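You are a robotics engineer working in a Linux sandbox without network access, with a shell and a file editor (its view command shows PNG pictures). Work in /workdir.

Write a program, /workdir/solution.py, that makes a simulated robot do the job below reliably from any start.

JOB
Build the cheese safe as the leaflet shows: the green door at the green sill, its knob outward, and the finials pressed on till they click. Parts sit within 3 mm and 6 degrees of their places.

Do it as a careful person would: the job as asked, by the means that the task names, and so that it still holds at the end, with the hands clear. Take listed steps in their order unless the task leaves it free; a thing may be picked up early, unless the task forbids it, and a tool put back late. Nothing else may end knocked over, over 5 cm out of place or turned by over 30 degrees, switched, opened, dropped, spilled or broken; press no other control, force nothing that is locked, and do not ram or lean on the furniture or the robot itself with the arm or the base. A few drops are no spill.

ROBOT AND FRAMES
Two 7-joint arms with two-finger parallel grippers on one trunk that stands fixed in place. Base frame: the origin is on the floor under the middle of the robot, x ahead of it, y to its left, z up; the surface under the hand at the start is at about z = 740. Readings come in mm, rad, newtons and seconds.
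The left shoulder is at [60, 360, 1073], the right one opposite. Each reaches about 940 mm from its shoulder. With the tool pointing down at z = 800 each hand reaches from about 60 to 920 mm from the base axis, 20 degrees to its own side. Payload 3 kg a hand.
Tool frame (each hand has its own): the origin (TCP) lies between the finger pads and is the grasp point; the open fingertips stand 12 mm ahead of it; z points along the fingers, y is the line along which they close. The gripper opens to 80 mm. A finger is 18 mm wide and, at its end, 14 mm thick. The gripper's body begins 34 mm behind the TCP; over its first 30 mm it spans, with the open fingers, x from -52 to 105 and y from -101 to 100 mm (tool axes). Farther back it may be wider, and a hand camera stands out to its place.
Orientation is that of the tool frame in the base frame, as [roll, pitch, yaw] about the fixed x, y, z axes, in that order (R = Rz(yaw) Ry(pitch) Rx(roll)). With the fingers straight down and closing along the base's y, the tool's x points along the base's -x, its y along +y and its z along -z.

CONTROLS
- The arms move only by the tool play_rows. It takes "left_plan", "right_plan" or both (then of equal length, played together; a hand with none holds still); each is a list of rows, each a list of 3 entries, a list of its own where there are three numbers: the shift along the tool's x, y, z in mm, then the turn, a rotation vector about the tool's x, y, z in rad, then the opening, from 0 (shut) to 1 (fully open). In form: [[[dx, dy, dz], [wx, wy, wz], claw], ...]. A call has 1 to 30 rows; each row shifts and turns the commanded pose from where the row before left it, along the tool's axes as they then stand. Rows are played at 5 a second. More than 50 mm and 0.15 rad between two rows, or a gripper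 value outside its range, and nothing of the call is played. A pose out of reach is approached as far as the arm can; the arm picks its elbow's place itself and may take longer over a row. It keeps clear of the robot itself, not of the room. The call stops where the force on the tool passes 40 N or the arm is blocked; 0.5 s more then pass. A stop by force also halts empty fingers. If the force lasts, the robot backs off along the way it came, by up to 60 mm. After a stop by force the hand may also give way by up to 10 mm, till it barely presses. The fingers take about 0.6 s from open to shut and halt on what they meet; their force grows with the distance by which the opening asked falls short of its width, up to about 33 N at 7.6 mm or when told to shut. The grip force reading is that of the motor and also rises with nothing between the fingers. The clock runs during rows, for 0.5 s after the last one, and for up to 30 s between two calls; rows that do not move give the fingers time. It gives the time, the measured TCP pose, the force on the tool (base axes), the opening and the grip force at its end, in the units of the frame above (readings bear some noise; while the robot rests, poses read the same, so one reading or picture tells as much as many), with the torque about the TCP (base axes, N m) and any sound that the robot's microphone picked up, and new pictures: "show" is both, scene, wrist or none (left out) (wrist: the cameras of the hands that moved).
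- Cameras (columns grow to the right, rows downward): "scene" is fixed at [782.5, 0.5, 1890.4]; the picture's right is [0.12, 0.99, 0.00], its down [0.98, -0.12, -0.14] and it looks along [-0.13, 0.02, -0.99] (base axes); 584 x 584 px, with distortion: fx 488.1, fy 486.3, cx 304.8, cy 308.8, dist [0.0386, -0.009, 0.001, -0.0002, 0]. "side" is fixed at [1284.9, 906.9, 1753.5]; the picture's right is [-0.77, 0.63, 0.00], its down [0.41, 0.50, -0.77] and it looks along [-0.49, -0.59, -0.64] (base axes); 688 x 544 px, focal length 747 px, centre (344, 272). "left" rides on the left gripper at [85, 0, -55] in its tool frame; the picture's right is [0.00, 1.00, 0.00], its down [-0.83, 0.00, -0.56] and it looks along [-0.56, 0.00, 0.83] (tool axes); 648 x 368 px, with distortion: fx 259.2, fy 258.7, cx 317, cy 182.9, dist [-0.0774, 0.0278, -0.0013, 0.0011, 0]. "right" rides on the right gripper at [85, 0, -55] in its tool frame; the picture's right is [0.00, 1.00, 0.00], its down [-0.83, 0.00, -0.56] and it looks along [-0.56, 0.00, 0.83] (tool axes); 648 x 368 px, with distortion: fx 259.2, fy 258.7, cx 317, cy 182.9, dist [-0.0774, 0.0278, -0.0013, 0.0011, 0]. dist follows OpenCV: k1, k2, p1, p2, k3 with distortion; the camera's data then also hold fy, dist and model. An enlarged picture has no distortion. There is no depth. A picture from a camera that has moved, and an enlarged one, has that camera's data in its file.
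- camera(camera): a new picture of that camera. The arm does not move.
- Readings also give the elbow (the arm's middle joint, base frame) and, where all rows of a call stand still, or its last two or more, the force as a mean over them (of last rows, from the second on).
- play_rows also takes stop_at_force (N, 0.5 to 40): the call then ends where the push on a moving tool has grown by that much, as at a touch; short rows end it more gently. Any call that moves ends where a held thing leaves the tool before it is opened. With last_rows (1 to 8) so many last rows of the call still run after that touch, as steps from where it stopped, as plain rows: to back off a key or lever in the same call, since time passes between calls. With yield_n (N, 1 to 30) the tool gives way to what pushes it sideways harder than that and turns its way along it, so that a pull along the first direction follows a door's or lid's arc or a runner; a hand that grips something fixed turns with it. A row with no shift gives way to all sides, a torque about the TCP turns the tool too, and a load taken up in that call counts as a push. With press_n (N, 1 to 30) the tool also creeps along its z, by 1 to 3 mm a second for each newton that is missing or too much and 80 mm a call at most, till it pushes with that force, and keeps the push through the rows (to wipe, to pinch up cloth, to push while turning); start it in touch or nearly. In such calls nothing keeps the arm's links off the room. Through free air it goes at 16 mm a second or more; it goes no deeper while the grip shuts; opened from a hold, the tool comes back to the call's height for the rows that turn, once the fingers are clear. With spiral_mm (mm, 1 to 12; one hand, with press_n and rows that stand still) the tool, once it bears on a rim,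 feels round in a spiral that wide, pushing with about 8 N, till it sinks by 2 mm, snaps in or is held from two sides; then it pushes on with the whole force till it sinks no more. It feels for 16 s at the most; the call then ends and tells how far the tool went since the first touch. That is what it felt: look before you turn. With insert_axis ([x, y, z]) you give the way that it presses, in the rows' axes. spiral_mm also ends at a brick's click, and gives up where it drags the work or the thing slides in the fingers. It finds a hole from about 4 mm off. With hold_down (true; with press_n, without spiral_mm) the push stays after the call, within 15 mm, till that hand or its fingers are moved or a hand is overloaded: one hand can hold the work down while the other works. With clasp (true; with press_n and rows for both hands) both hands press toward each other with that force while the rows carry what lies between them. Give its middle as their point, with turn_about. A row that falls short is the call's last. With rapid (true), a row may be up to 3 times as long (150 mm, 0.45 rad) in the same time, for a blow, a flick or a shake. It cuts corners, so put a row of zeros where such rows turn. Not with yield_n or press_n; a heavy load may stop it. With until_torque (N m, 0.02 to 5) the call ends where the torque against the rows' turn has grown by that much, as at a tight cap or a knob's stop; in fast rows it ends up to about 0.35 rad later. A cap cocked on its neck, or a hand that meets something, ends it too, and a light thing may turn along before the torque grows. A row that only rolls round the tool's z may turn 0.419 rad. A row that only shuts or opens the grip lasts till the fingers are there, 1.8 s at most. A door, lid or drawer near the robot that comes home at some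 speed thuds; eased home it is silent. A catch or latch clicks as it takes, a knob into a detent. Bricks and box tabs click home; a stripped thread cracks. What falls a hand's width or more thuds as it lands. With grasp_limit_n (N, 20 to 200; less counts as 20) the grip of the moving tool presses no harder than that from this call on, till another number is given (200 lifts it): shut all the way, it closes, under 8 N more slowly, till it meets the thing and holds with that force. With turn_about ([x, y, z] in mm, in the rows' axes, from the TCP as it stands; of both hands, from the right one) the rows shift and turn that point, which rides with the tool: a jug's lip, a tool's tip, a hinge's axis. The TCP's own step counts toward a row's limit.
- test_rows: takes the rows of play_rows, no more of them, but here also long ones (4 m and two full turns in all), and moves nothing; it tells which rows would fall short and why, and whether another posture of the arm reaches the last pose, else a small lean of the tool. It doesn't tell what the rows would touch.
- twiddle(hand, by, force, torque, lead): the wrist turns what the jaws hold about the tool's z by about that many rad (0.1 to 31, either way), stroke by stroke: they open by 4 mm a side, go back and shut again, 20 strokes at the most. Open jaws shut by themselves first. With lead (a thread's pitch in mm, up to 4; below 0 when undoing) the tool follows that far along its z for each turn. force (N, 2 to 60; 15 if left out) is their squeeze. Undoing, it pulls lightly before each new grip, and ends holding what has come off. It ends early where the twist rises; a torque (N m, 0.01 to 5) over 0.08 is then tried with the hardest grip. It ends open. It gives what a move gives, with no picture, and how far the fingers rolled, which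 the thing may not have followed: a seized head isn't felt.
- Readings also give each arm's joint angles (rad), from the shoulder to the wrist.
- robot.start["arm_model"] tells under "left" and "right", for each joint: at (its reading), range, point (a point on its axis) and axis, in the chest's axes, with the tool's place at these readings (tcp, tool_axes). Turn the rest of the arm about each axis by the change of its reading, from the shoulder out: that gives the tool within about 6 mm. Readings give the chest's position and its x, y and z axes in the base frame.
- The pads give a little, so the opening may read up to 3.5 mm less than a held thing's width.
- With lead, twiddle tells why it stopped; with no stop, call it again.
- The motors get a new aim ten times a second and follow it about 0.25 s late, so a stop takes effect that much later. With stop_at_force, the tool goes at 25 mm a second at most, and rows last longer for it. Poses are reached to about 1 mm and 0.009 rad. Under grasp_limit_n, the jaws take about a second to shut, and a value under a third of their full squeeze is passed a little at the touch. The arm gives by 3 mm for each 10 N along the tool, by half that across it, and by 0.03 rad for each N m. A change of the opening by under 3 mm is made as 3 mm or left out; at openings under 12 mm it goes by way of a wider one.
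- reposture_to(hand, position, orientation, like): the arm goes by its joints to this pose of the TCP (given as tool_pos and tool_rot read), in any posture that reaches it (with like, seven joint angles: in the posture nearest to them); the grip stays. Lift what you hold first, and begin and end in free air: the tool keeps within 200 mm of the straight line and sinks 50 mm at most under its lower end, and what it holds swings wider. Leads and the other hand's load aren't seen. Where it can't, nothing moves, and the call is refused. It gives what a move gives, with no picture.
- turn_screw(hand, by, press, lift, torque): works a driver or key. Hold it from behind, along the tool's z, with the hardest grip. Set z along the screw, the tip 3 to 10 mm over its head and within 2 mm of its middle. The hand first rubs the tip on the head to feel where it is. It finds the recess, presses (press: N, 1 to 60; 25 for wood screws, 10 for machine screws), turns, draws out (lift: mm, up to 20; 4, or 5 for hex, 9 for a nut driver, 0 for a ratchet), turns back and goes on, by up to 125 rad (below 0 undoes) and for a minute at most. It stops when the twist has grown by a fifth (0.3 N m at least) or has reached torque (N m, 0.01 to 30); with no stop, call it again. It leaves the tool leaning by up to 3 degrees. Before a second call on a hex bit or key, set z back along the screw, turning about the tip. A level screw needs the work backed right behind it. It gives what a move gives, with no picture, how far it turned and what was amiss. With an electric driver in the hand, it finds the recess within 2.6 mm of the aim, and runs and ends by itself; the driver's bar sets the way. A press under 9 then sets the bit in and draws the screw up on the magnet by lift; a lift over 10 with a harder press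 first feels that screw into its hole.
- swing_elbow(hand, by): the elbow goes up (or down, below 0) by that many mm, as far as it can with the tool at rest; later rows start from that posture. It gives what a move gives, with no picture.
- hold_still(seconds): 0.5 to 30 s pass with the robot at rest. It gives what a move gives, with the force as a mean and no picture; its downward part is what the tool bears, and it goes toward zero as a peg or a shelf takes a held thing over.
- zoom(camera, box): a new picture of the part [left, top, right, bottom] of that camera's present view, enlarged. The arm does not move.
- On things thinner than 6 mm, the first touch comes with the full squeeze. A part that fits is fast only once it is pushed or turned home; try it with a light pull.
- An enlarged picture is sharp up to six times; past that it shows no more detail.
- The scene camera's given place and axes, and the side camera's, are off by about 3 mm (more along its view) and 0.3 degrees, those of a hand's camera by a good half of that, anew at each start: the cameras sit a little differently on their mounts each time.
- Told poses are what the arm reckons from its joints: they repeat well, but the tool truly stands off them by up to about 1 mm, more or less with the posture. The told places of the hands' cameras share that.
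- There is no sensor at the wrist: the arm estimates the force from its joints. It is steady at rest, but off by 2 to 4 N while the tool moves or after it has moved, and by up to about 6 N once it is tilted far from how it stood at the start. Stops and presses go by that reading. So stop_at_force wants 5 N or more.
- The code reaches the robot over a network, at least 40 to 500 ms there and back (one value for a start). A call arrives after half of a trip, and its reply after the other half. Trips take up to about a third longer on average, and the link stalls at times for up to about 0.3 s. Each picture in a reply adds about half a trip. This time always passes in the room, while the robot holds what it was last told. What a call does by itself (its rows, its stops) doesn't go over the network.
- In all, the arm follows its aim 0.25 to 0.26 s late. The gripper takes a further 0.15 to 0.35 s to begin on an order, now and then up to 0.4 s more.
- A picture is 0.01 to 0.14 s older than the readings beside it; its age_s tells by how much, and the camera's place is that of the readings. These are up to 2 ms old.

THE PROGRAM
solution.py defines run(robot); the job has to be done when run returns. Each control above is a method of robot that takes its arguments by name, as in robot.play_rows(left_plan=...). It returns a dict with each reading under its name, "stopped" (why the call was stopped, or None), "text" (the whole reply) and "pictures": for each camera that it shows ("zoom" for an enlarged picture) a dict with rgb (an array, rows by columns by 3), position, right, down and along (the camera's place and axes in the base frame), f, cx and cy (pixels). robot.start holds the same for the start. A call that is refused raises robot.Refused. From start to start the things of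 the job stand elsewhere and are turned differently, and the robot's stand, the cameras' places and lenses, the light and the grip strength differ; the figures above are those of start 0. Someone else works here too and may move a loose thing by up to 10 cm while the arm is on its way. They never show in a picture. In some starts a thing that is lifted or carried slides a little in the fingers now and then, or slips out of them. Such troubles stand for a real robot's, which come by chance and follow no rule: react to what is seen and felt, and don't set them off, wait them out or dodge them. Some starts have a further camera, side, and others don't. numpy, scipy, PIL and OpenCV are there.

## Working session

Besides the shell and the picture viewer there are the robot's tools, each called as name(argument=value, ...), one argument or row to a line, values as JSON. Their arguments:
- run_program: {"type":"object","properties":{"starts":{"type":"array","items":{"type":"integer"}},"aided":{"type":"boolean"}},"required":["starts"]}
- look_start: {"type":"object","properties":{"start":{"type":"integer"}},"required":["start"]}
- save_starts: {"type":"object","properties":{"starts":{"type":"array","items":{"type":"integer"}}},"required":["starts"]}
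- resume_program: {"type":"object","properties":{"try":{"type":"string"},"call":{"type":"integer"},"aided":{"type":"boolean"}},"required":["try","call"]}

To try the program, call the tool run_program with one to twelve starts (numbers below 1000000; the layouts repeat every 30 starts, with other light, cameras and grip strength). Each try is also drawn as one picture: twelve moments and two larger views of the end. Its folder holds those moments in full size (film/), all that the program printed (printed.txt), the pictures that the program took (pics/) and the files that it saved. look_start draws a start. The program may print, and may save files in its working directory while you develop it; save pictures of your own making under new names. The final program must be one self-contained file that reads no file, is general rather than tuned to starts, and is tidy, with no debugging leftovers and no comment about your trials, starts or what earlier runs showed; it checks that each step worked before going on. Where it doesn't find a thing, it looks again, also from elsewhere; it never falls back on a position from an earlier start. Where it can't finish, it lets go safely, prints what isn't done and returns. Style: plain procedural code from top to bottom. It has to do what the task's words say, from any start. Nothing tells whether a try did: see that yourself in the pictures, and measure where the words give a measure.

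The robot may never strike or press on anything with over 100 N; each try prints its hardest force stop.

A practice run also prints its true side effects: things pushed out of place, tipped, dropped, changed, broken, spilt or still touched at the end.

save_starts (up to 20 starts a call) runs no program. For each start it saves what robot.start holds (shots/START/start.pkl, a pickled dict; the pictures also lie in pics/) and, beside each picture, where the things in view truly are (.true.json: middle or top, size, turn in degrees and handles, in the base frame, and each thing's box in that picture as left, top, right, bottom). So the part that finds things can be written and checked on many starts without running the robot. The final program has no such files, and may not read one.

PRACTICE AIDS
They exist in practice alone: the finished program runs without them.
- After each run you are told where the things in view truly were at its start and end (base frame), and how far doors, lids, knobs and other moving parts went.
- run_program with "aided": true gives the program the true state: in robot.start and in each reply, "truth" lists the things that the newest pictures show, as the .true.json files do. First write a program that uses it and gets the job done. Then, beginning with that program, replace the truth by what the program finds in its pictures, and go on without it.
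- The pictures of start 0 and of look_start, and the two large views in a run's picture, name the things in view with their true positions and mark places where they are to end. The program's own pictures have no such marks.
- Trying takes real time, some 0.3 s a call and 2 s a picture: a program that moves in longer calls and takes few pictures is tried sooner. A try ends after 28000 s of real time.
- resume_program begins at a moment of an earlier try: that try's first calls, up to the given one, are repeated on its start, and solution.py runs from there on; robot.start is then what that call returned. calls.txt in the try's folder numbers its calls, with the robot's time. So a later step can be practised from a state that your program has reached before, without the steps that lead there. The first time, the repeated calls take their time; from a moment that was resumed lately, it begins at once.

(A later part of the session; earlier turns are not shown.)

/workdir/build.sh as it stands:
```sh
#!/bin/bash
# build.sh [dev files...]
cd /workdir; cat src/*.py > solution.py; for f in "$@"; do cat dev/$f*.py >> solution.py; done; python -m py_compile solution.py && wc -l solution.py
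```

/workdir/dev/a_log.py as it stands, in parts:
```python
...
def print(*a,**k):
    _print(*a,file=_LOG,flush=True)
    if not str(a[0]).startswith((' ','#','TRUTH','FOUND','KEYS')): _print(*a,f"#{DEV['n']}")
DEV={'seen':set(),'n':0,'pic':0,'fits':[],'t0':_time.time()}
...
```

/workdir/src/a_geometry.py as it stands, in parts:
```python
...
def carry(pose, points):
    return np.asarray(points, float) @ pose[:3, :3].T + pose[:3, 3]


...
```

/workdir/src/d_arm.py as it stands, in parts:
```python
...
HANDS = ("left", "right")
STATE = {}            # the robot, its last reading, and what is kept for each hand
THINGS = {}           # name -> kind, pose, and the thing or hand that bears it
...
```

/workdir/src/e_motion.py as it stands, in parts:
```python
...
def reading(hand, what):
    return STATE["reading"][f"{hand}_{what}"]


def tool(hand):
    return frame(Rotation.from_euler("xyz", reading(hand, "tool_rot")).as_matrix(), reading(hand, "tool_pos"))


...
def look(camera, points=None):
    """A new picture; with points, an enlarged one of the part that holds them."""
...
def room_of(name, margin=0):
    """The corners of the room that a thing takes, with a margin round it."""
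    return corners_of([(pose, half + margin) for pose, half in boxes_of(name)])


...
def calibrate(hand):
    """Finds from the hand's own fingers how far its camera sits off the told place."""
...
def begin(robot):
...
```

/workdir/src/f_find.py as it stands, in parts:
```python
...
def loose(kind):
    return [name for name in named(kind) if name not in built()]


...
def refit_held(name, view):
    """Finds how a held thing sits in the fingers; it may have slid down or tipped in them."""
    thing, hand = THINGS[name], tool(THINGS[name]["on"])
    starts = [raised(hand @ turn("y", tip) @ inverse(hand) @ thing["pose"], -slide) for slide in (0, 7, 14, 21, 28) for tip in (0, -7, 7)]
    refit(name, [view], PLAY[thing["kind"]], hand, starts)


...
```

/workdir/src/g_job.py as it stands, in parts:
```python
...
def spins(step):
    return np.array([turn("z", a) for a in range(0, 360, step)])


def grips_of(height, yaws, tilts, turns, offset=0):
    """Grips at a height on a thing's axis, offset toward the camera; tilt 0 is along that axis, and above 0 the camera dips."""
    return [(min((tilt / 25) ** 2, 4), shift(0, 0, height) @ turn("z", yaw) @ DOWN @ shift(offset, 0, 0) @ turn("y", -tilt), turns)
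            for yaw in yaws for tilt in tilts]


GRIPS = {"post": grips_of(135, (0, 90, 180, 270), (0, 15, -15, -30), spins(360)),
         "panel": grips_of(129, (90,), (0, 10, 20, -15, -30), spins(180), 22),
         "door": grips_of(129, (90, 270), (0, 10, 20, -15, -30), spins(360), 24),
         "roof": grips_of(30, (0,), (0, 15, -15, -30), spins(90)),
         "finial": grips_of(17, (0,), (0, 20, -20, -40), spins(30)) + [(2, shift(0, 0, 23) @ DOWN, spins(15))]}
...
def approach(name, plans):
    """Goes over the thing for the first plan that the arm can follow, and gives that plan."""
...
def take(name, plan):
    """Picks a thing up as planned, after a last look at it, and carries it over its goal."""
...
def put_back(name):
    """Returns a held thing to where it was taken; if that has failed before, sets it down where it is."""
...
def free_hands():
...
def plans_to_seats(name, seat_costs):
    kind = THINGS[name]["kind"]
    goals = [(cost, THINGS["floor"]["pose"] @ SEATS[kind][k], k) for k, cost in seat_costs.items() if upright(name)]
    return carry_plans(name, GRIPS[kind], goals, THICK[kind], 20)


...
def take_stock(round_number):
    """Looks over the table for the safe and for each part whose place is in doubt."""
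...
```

run_program(
  starts=[18,0],
  aided=true,
)

```text
start 18: the program ran to its end; ended at 444 s after 201 calls; force stops 0; side effects: none; picture: runs/019_start18/film.png
truly, at the start (base frame, mm): cheese safe floor middle [702.0, 80.0, 752.0], turned -87.0 degrees; grooved post middle [725.0, -95.0, 844.0], turned 90.0 degrees; grooved post middle [655.0, -95.0, 844.0], turned 180.0 degrees; grooved post middle [585.0, -95.0, 844.0], turned 90.0 degrees; grooved post middle [515.0, -95.0, 844.0], turned 0.0 degrees; gauze door middle [731.0, -235.0, 821.0], turned 90.0 degrees; gauze panel middle [655.0, -235.0, 821.0], turned 90.0 degrees; gauze panel middle [585.0, -235.0, 821.0], turned 90.0 degrees; gauze panel middle [515.0, -235.0, 821.0], turned 90.0 degrees; cheese safe roof middle [588.0, 358.0, 789.0], turned 90.0 degrees; wooden finial middle [742.0, 205.0, 752.0], turned -97.0 degrees; wooden finial middle [729.0, 291.0, 764.0], turned 172.0 degrees; wooden finial middle [736.0, 388.0, 768.0], turned 90.0 degrees; wooden finial middle [736.0, 448.0, 768.0], turned 90.0 degrees; panel board middle [620.0, -195.0, 754.0], turned 90.0 degrees; roof board middle [618.0, 358.0, 751.0], turned 90.0 degrees
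truly, at the end (base frame, mm): cheese safe floor middle [606.0, 79.0, 752.0], turned -89.0 degrees; grooved post middle [687.0, 0.0, 842.0], turned 91.0 degrees; grooved post middle [525.0, 158.0, 842.0], turned -89.0 degrees; grooved post middle [685.0, 159.0, 842.0], turned -180.0 degrees; grooved post middle [527.0, -2.0, 842.0], turned 0.0 degrees; gauze door middle [730.0, -235.0, 821.0], turned 90.0 degrees; gauze panel middle [575.0, -95.0, 779.0], turned 98.0 degrees; gauze panel middle [578.0, -236.0, 821.0], turned 90.0 degrees; gauze panel middle [508.0, -235.0, 821.0], turned 90.0 degrees; cheese safe roof middle [588.0, 358.0, 789.0], turned 90.0 degrees; wooden finial middle [628.0, 538.0, 752.0], turned -91.0 degrees; wooden finial middle [707.0, 536.0, 752.0], turned 179.0 degrees; wooden finial middle [736.0, 388.0, 768.0], turned 90.0 degrees; wooden finial middle [736.0, 448.0, 768.0], turned 90.0 degrees; copper jam pan middle [420.0, -810.0, 905.0], turned 90.0 degrees; leaflet middle [350.0, 415.0, 873.0], turned 90.0 degrees
Taking stock again: the panel 3 slipped out of the fingers #170
Taking stock again: the panel 3 was not found #187
Taking stock again: the panel 3 was not found #201
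Not in place: panel 1, panel 2, panel 3, door, roof, finial 1, finial 2, finial 3, finial 4 #201
calls 201 sim 439.7 real 403 #201

start 0: the program ran to its end; ended at 263 s after 132 calls; force stops 0; side effects: none; picture: runs/019_start0/film.png
truly, at the start (base frame, mm): cheese safe floor middle [612.0, 49.0, 752.0], turned 96.0 degrees; grooved post middle [725.0, -145.0, 844.0], turned 90.0 degrees; grooved post middle [655.0, -145.0, 844.0], turned 180.0 degrees; grooved post middle [585.0, -145.0, 844.0], turned 90.0 degrees; grooved post middle [515.0, -145.0, 844.0], turned 0.0 degrees; gauze door middle [731.0, -285.0, 821.0], turned 90.0 degrees; gauze panel middle [655.0, -285.0, 821.0], turned 90.0 degrees; gauze panel middle [585.0, -285.0, 821.0], turned 90.0 degrees; gauze panel middle [515.0, -285.0, 821.0], turned 90.0 degrees; cheese safe roof middle [593.0, 314.0, 789.0], turned 87.0 degrees; wooden finial middle [737.0, 217.0, 768.0], turned 87.0 degrees; wooden finial middle [740.0, 277.0, 768.0], turned 87.0 degrees; wooden finial middle [743.0, 337.0, 768.0], turned 87.0 degrees; wooden finial middle [745.0, 397.0, 768.0], turned 87.0 degrees; panel board middle [620.0, -245.0, 754.0], turned 90.0 degrees; leaflet middle [350.0, 365.0, 873.0], turned 90.0 degrees
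truly, at the end (base frame, mm): cheese safe floor middle [611.0, 49.0, 752.0], turned 96.0 degrees; grooved post middle [727.0, -172.0, 846.0], turned 90.0 degrees; grooved post middle [524.0, 120.0, 842.0], turned -85.0 degrees; grooved post middle [682.0, 137.0, 842.0], turned -174.0 degrees; grooved post middle [540.0, -39.0, 842.0], turned 6.0 degrees; gauze door middle [731.0, -285.0, 821.0], turned 90.0 degrees; gauze panel middle [655.0, -285.0, 821.0], turned 90.0 degrees; gauze panel middle [585.0, -285.0, 821.0], turned 90.0 degrees; gauze panel middle [515.0, -285.0, 821.0], turned 90.0 degrees; cheese safe roof middle [593.0, 314.0, 789.0], turned 87.0 degrees; wooden finial middle [737.0, 217.0, 768.0], turned 87.0 degrees; wooden finial middle [740.0, 277.0, 768.0], turned 87.0 degrees; wooden finial middle [743.0, 337.0, 768.0], turned 87.0 degrees; wooden finial middle [745.0, 397.0, 768.0], turned 87.0 degrees; copper jam pan middle [420.0, -860.0, 905.0], turned 90.0 degrees; leaflet middle [350.0, 365.0, 873.0], turned 90.0 degrees
SLID post #64 s0.60 d[0.4, 1.5, 11.4] r[0.2, 0.1, -0.0] #64
Taking stock again: the post 4 slipped out of the fingers #101
Taking stock again: the post 4 was not found #118
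Taking stock again: the post 4 was not found #132
Not in place: post 4, panel 1, panel 2, panel 3, door, roof, finial 1, finial 2, finial 3, finial 4 #132
calls 132 sim 260.2 real 237 #132
```

```bash
cd /workdir; grep -v "true#\|find \|grooves" runs/019_start0/log.txt | cut -c1-210 | sed -n 4,48p; echo; grep -v "find \|grooves" runs/019_start18/log.txt | cut -c1-210 | grep -A12 "plan panel"; grep "H \[" runs/019_start18/log.txt | cut -c1-90
```

```text
    finial_in [8, 9] [738.0, 216.0, 763.0] ([736.7, 217.4, 765.7], [0.0, 0.0, 1.0])
    finial_in [10, 11] [741.0, 276.0, 763.0] ([739.8, 276.9, 765.9], [-0.0, 0.01, 1.0])
#33 t77 plan post 2: left c0.9 to 2 tilt 0/0 yaw 180/-84 q[1.0, 0.4, -0.3, 1.6, 0.1, 1.2, -2.4] w24
    fit2 post [14] s0.55 d[1.9, 1.7, 0.1] r[0.0, -0.0, 0.4] -> [587.5, -144.2, 765.8] y90.1 l0.0
    fit3 postH [15] s0.81 d[-1.3, 0.5, 0.8] r[-0.5, 0.2, -0.0] -> [682.7, 135.7, 975.9] y-174.1 l0.4
    fit4 comb [15] s0.45 d[0.8, 1.6, 0.2] r[-0.0, -0.0, -0.1] -> [611.5, 50.0, 764.2] y6.0 l0.0
    fit5 postH [16] s0.79 d[-0.4, 0.1, 0.4] r[0.0, 0.1, -0.1] -> [682.7, 138.8, 824.6] y-174.0 l0.5
    fit6 comb [16] s0.62 d[0.4, 0.4, -0.4] r[0.0, -0.0, -0.2] -> [611.8, 50.4, 763.7] y5.8 l0.0
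    #47 l [682.7, 139.0, 898.9] F[0.6, 1.1, -0.1] w23.4 {'stop_at_force': 8} | stopped in row 7 (left hand): TOUCH
    fit7 post* [17] s0.60 d[0.9, -1.1, -0.9] r[-0.4, -0.2, -0.4] -> [682.4, 139.1, 762.8] y-174.6 l0.4
#55 t121 plan post 3: right c0.7 to 3 tilt 0/0 yaw -0/96 q[0.2, 0.3, 0.2, 1.7, -0.0, 1.2, 0.4] w24
    fit8 post [18] s0.49 d[0.5, 1.7, -1.5] r[0.0, -0.0, -1.4] -> [656.1, -144.4, 764.2] y178.5 l0.0
    fit9 postH [19] s0.60 d[0.4, 1.5, 11.4] r[0.2, 0.1, -0.0] -> [523.8, 121.9, 963.5] y-84.5 l0.4
SLID post #64 s0.60 d[0.4, 1.5, 11.4] r[0.2, 0.1, -0.0]
    fit10 comb [19] s0.54 d[-3.4, 0.5, -0.0] r[0.0, 0.0, -0.0] -> [608.4, 50.6, 763.7] y5.8 l0.0
    fit11 postH [20] s0.61 d[-0.8, -0.0, 0.4] r[0.1, 0.1, -0.2] -> [520.9, 122.1, 822.6] y-84.3 l0.2
    fit12 comb [20] s0.54 d[0.7, -0.5, -0.7] r[0.0, -0.0, 0.0] -> [609.1, 50.2, 762.9] y5.8 l0.0
    #68 r [523.9, 122.0, 910.0] F[0.7, 0.7, -0.3] w23.4 {'stop_at_force': 8} | stopped in row 7 (right hand): TOUCH
    fit13 post* [21] s0.47 d[0.7, -0.3, 0.1] r[-0.3, -0.1, -0.6] -> [521.2, 121.0, 763.0] y-84.8 l0.3
#74 t158 plan post 1: right c0.3 to 0 tilt 0/0 yaw 89/96 q[0.2, -0.1, 0.2, 2.2, 0.0, 1.0, -1.1] w24
    fit14 post [22] s0.50 d[-2.5, 1.3, -0.0] r[-0.0, 0.0, 0.1] -> [513.4, -144.4, 765.8] y-0.8 l0.0
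    fit15 postH [23] s0.69 d[-0.2, 1.2, 1.6] r[0.5, -0.0, -0.0] -> [537.9, -37.7, 974.3] y5.3 l0.2
    fit16 comb [23] s0.50 d[0.1, 1.0, -0.3] r[0.0, 0.0, 0.0] -> [609.1, 51.2, 762.7] y5.8 l0.0
    fit17 postH [24] s0.77 d[0.1, 0.2, -0.1] r[-0.1, -0.0, 0.0] -> [536.8, -36.3, 823.3] y5.3 l0.4
    fit18 comb [24] s0.50 d[-0.1, -1.6, 0.7] r[0.0, -0.0, 0.2] -> [609.2, 49.6, 763.4] y6.0 l0.0
    #88 r [539.7, -38.1, 899.6] F[1.0, -0.1, -1.7] w23.4 {'stop_at_force': 8} | stopped in row 7 (right hand): TOUCH
    fit19 post* [25] s0.55 d[-0.3, -0.3, 0.1] r[-0.0, 0.3, -0.6] -> [537.6, -38.6, 763.5] y5.4 l0.3
#94 t193 plan post 4: right c0.3 to 1 tilt 0/0 yaw 90/96 q[0.2, 0.3, 0.1, 1.6, -0.1, 1.2, -1.2] w24
    fit20 post [26] s0.47 d[-2.3, 1.9, -0.3] r[-0.0, 0.0, -0.6] -> [723.3, -144.3, 765.4] y89.3 l0.0
    #101 r [722.2, -143.2, 1108.2] F[1.0, 0.5, -0.5] w0.0 {} | heard: thud / stopped in row 6 (right hand): the held thing left the tool; the commanded pose is now the measured one
Taking stock again: the post 4 slipped out of the fingers
    fit21 comb* [27, 28, 29, 30, 31, 32] s0.30 d[1.3, -1.3, 1.1] r[0.0, 0.0, -0.1] -> [610.5, 48.4, 764.5] y5.9 l0.0
TRUTH at stock floor [611, 49, 752] 96; post [727, -172, 846] 90 t19; post [524, 120, 842] -85; post [682, 137, 842] -174; post [540, -39, 842] 6; door [731, -285, 821] 90; panel [655, -285, 821] 90; panel [585
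Taking stock again: the post 4 was not found
    fit22 comb* [35, 36, 37, 38, 39, 40] s0.32 d[-0.4, 0.1, 0.1] r[-0.0, -0.0, 0.0] -> [610.2, 48.5, 764.1] y5.9 l0.0
TRUTH at stock floor [611, 49, 752] 96; post [727, -172, 846] 90 t19; post [524, 120, 842] -85; post [682, 137, 842] -174; post [540, -39, 842] 6; door [731, -285, 821] 90; panel [655, -285, 821] 90; panel [585
Taking stock again: the post 4 was not found
Not in place: post 4, panel 1, panel 2, panel 3, door, roof, finial 1, finial 2, finial 3, finial 4
calls 132 sim 260.2 real 237

#162 t364 plan panel 3: right c0.7 to 2 tilt 0/0 yaw 90/1 q[0.1, 0.2, 0.1, 1.9, -0.0, 1.1, -1.4] w6
    fit32 panel [36] s0.51 d[-0.1, -0.7, 0.4] r[-0.0, -0.0, -0.1] -> [655.0, -235.4, 752.4] y-0.1 l0.0
      true#170 post [687, -5, 843] 91 t3; panel [631, -114, 847] 72 t19
    #170 r [637.5, -152.5, 1090.2] F[0.0, 0.0, 0.2] w0.0 {} | heard: thud / stopped in row 4 (right hand): the held thing left the tool; the commanded pose is now the measured one
Taking stock again: the panel 3 slipped out of the fingers
      true#171 post [687, 0, 842] 91; door [730, -235, 821] 90; panel [575, -95, 779] 98 t87; panel [578, -236, 821] 90 t7; panel [508, -235, 821] 90 t7
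    fit33 comb* [37, 38, 39, 40, 41, 42] s0.38 d[-0.6, 0.9, -0.1] r[-0.0, -0.0, -0.3] -> [606.2, 79.3, 763.1] y-179.4 l0.0
TRUTH at stock floor [606, 79, 752] -89; post [687, 0, 842] 91; post [525, 158, 842] -89; post [685, 159, 842] -180; post [527, -2, 842] 0; door [730, -235, 821] 90; panel [575, -95, 779] 98 t87; panel [578, -2
Taking stock again: the panel 3 was not found
    fit34 comb* [45, 46, 47, 48, 49, 50] s0.37 d[0.2, -0.1, -0.7] r[-0.0, -0.0, 0.1] -> [605.9, 79.4, 763.3] y-179.3 l0.0
TRUTH at stock floor [606, 79, 752] -89; post [687, 0, 842] 91; post [525, 158, 842] -89; post [685, 159, 842] -180; post [527, -2, 842] 0; door [730, -235, 821] 90; panel [575, -95, 779] 98 t87; panel [578, -2
Taking stock again: the panel 3 was not found
Not in place: panel 1, panel 2, panel 3, door, roof, finial 1, finial 2, finial 3, finial 4
    fit5 finialH [13] s0.53 d[-0.9, 0.4, 2.2] r[-0.6, -0.2, -0.8] -> [710.1, 552.5, 789.4]
    fit7 finialH [17] s0.63 d[0.4, 0.3, 0.2] r[-1.1, 0.3, -0.4] -> [644.0, 538.6, 791.5] y
    fit9 postH [21] s0.62 d[-1.5, -0.3, 0.7] r[0.1, 0.2, 0.6] -> [686.6, -0.4, 974.6] y90.
    fit11 postH [22] s0.60 d[-0.5, 0.3, -0.1] r[-0.0, -0.1, 0.2] -> [686.5, -0.8, 823.8] y
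    fit15 postH [25] s0.74 d[1.9, 0.7, -0.4] r[-0.1, 0.7, 0.0] -> [525.4, 155.3, 977.9] y-
    fit17 postH [26] s0.72 d[-0.0, -0.0, 0.4] r[0.1, -0.2, 0.1] -> [524.8, 157.9, 823.6] y
    fit21 postH [29] s0.67 d[-0.7, 0.0, 0.8] r[-0.2, 0.2, -0.1] -> [685.6, 159.6, 973.4] y
    fit23 postH [30] s0.70 d[0.2, 0.2, -0.0] r[-0.1, 0.2, -0.0] -> [685.6, 163.6, 824.1] y
    fit27 postH [33] s0.66 d[-0.7, 0.3, -0.1] r[-0.0, 0.5, 0.0] -> [528.6, 0.9, 974.0] y0.
    fit29 postH [34] s0.54 d[-0.5, 0.0, 0.6] r[-0.0, 0.3, -0.2] -> [528.3, -0.6, 822.9] y0
```

```bash
cd /workdir; cat > dev/y_grip.py <<'E'
def _run(robot):
    begin(robot)
    for hand in HANDS: calibrate(hand)
    take_stock(0)
    GRIPS['panel']=grips_of(107,(90,),(0,),spins(180),22)
    for k in range(10):
        name=loose('panel')[-1]
        try:
            plan=approach(name,plans_to_seats(name,{0:0,1:0,2:0})); plan['thick']=4
            take(name,plan); h=plan['hand']
            look('scene'); tp=tool(h)[:3,3]
            t=min((x for x in DEV['truth'] if 'panel' in x['name'] and 'gauze' in x['name']),key=lambda x:np.linalg.norm(np.array(x['centre'])-tp))
            refit_held(name,look(h,room_of(name,30)))
            print('carry',k,'w',reading(h,'width'),'off',(np.array(t['centre'])-tp).round(),t['tilt'],'seen',(carry(THINGS[name]['pose'],[0,0,69])-tp).round())
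            put_back(name)
        except Trouble as e:
            print('T',e,STATE['reading']['time'])
            if name not in THINGS: 
                if not loose('panel'): break
            else: free_hands()
E
./build.sh a c y
```

```text
1718 solution.py
```

run_program(
  starts=[0,6],
  aided=true,
)

```text
start 0: the program ran to its end; ended at 27 s after 16 calls; force stops 0; side effects: none; picture: runs/020_start0/film.png
truly, at the start (base frame, mm): cheese safe floor middle [612.0, 49.0, 752.0], turned 96.0 degrees; grooved post middle [725.0, -145.0, 844.0], turned 90.0 degrees; grooved post middle [655.0, -145.0, 844.0], turned 180.0 degrees; grooved post middle [585.0, -145.0, 844.0], turned 90.0 degrees; grooved post middle [515.0, -145.0, 844.0], turned 0.0 degrees; gauze door middle [731.0, -285.0, 821.0], turned 90.0 degrees; gauze panel middle [655.0, -285.0, 821.0], turned 90.0 degrees; gauze panel middle [585.0, -285.0, 821.0], turned 90.0 degrees; gauze panel middle [515.0, -285.0, 821.0], turned 90.0 degrees; cheese safe roof middle [593.0, 314.0, 789.0], turned 87.0 degrees; wooden finial middle [737.0, 217.0, 768.0], turned 87.0 degrees; wooden finial middle [740.0, 277.0, 768.0], turned 87.0 degrees; wooden finial middle [743.0, 337.0, 768.0], turned 87.0 degrees; wooden finial middle [745.0, 397.0, 768.0], turned 87.0 degrees; panel board middle [620.0, -245.0, 754.0], turned 90.0 degrees; leaflet middle [350.0, 365.0, 873.0], turned 90.0 degrees
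truly, at the end (base frame, mm): cheese safe floor middle [612.0, 49.0, 752.0], turned 96.0 degrees; grooved post middle [725.0, -145.0, 844.0], turned 90.0 degrees; grooved post middle [655.0, -145.0, 844.0], turned 180.0 degrees; grooved post middle [585.0, -145.0, 844.0], turned 90.0 degrees; grooved post middle [515.0, -145.0, 844.0], turned 0.0 degrees; gauze door middle [731.0, -285.0, 821.0], turned 90.0 degrees; gauze panel middle [655.0, -285.0, 821.0], turned 90.0 degrees; gauze panel middle [585.0, -285.0, 821.0], turned 90.0 degrees; gauze panel middle [515.0, -285.0, 821.0], turned 90.0 degrees; cheese safe roof middle [593.0, 314.0, 789.0], turned 87.0 degrees; wooden finial middle [737.0, 217.0, 768.0], turned 87.0 degrees; wooden finial middle [740.0, 277.0, 768.0], turned 87.0 degrees; wooden finial middle [743.0, 337.0, 768.0], turned 87.0 degrees; wooden finial middle [745.0, 397.0, 768.0], turned 87.0 degrees; copper jam pan middle [420.0, -860.0, 905.0], turned 90.0 degrees; leaflet middle [350.0, 365.0, 873.0], turned 90.0 degrees
T there is no way to move the panel 3 26.2 #16
T there is no way to move the panel 3 26.2 #16
T there is no way to move the panel 3 26.2 #16
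T there is no way to move the panel 3 26.2 #16
T there is no way to move the panel 3 26.2 #16
T there is no way to move the panel 3 26.2 #16
T there is no way to move the panel 3 26.2 #16
T there is no way to move the panel 3 26.2 #16
T there is no way to move the panel 3 26.2 #16
T there is no way to move the panel 3 26.2 #16
calls 16 sim 26.2 real 30 #16

start 6: the program ran to its end; ended at 28 s after 16 calls; force stops 0; side effects: none; picture: runs/020_start6/film.png
truly, at the start (base frame, mm): cheese safe floor middle [698.0, 83.0, 752.0], turned -3.0 degrees; grooved post middle [725.0, -95.0, 844.0], turned 90.0 degrees; grooved post middle [655.0, -95.0, 844.0], turned 180.0 degrees; grooved post middle [585.0, -95.0, 844.0], turned 90.0 degrees; grooved post middle [515.0, -95.0, 844.0], turned 0.0 degrees; gauze door middle [731.0, -235.0, 821.0], turned 90.0 degrees; gauze panel middle [655.0, -235.0, 821.0], turned 90.0 degrees; gauze panel middle [585.0, -235.0, 821.0], turned 90.0 degrees; gauze panel middle [515.0, -235.0, 821.0], turned 90.0 degrees; cheese safe roof middle [589.0, 347.0, 789.0], turned 93.0 degrees; wooden finial middle [743.0, 219.0, 756.0], turned -84.0 degrees; wooden finial middle [752.0, 286.0, 764.0], turned -48.0 degrees; wooden finial middle [735.0, 386.0, 768.0], turned 93.0 degrees; wooden finial middle [731.0, 446.0, 768.0], turned 93.0 degrees; leaflet middle [343.0, 420.0, 873.0], turned 90.0 degrees; panel board middle [620.0, -195.0, 754.0], turned 90.0 degrees
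truly, at the end (base frame, mm): cheese safe floor middle [698.0, 83.0, 752.0], turned -3.0 degrees; grooved post middle [725.0, -95.0, 844.0], turned 90.0 degrees; grooved post middle [655.0, -95.0, 844.0], turned 180.0 degrees; grooved post middle [585.0, -95.0, 844.0], turned 90.0 degrees; grooved post middle [515.0, -95.0, 844.0], turned 0.0 degrees; gauze door middle [731.0, -235.0, 821.0], turned 90.0 degrees; gauze panel middle [655.0, -235.0, 821.0], turned 90.0 degrees; gauze panel middle [585.0, -235.0, 821.0], turned 90.0 degrees; gauze panel middle [515.0, -235.0, 821.0], turned 90.0 degrees; cheese safe roof middle [589.0, 347.0, 789.0], turned 93.0 degrees; wooden finial middle [743.0, 219.0, 756.0], turned -84.0 degrees; wooden finial middle [752.0, 286.0, 764.0], turned -48.0 degrees; wooden finial middle [735.0, 386.0, 768.0], turned 93.0 degrees; wooden finial middle [731.0, 446.0, 768.0], turned 93.0 degrees; copper jam pan middle [420.0, -810.0, 905.0], turned 90.0 degrees; leaflet middle [343.0, 420.0, 873.0], turned 90.0 degrees
T there is no way to move the panel 3 27.3 #16
T there is no way to move the panel 3 27.3 #16
T there is no way to move the panel 3 27.3 #16
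T there is no way to move the panel 3 27.3 #16
T there is no way to move the panel 3 27.3 #16
T there is no way to move the panel 3 27.3 #16
T there is no way to move the panel 3 27.3 #16
T there is no way to move the panel 3 27.3 #16
T there is no way to move the panel 3 27.3 #16
T there is no way to move the panel 3 27.3 #16
calls 16 sim 27.3 real 31 #16
```

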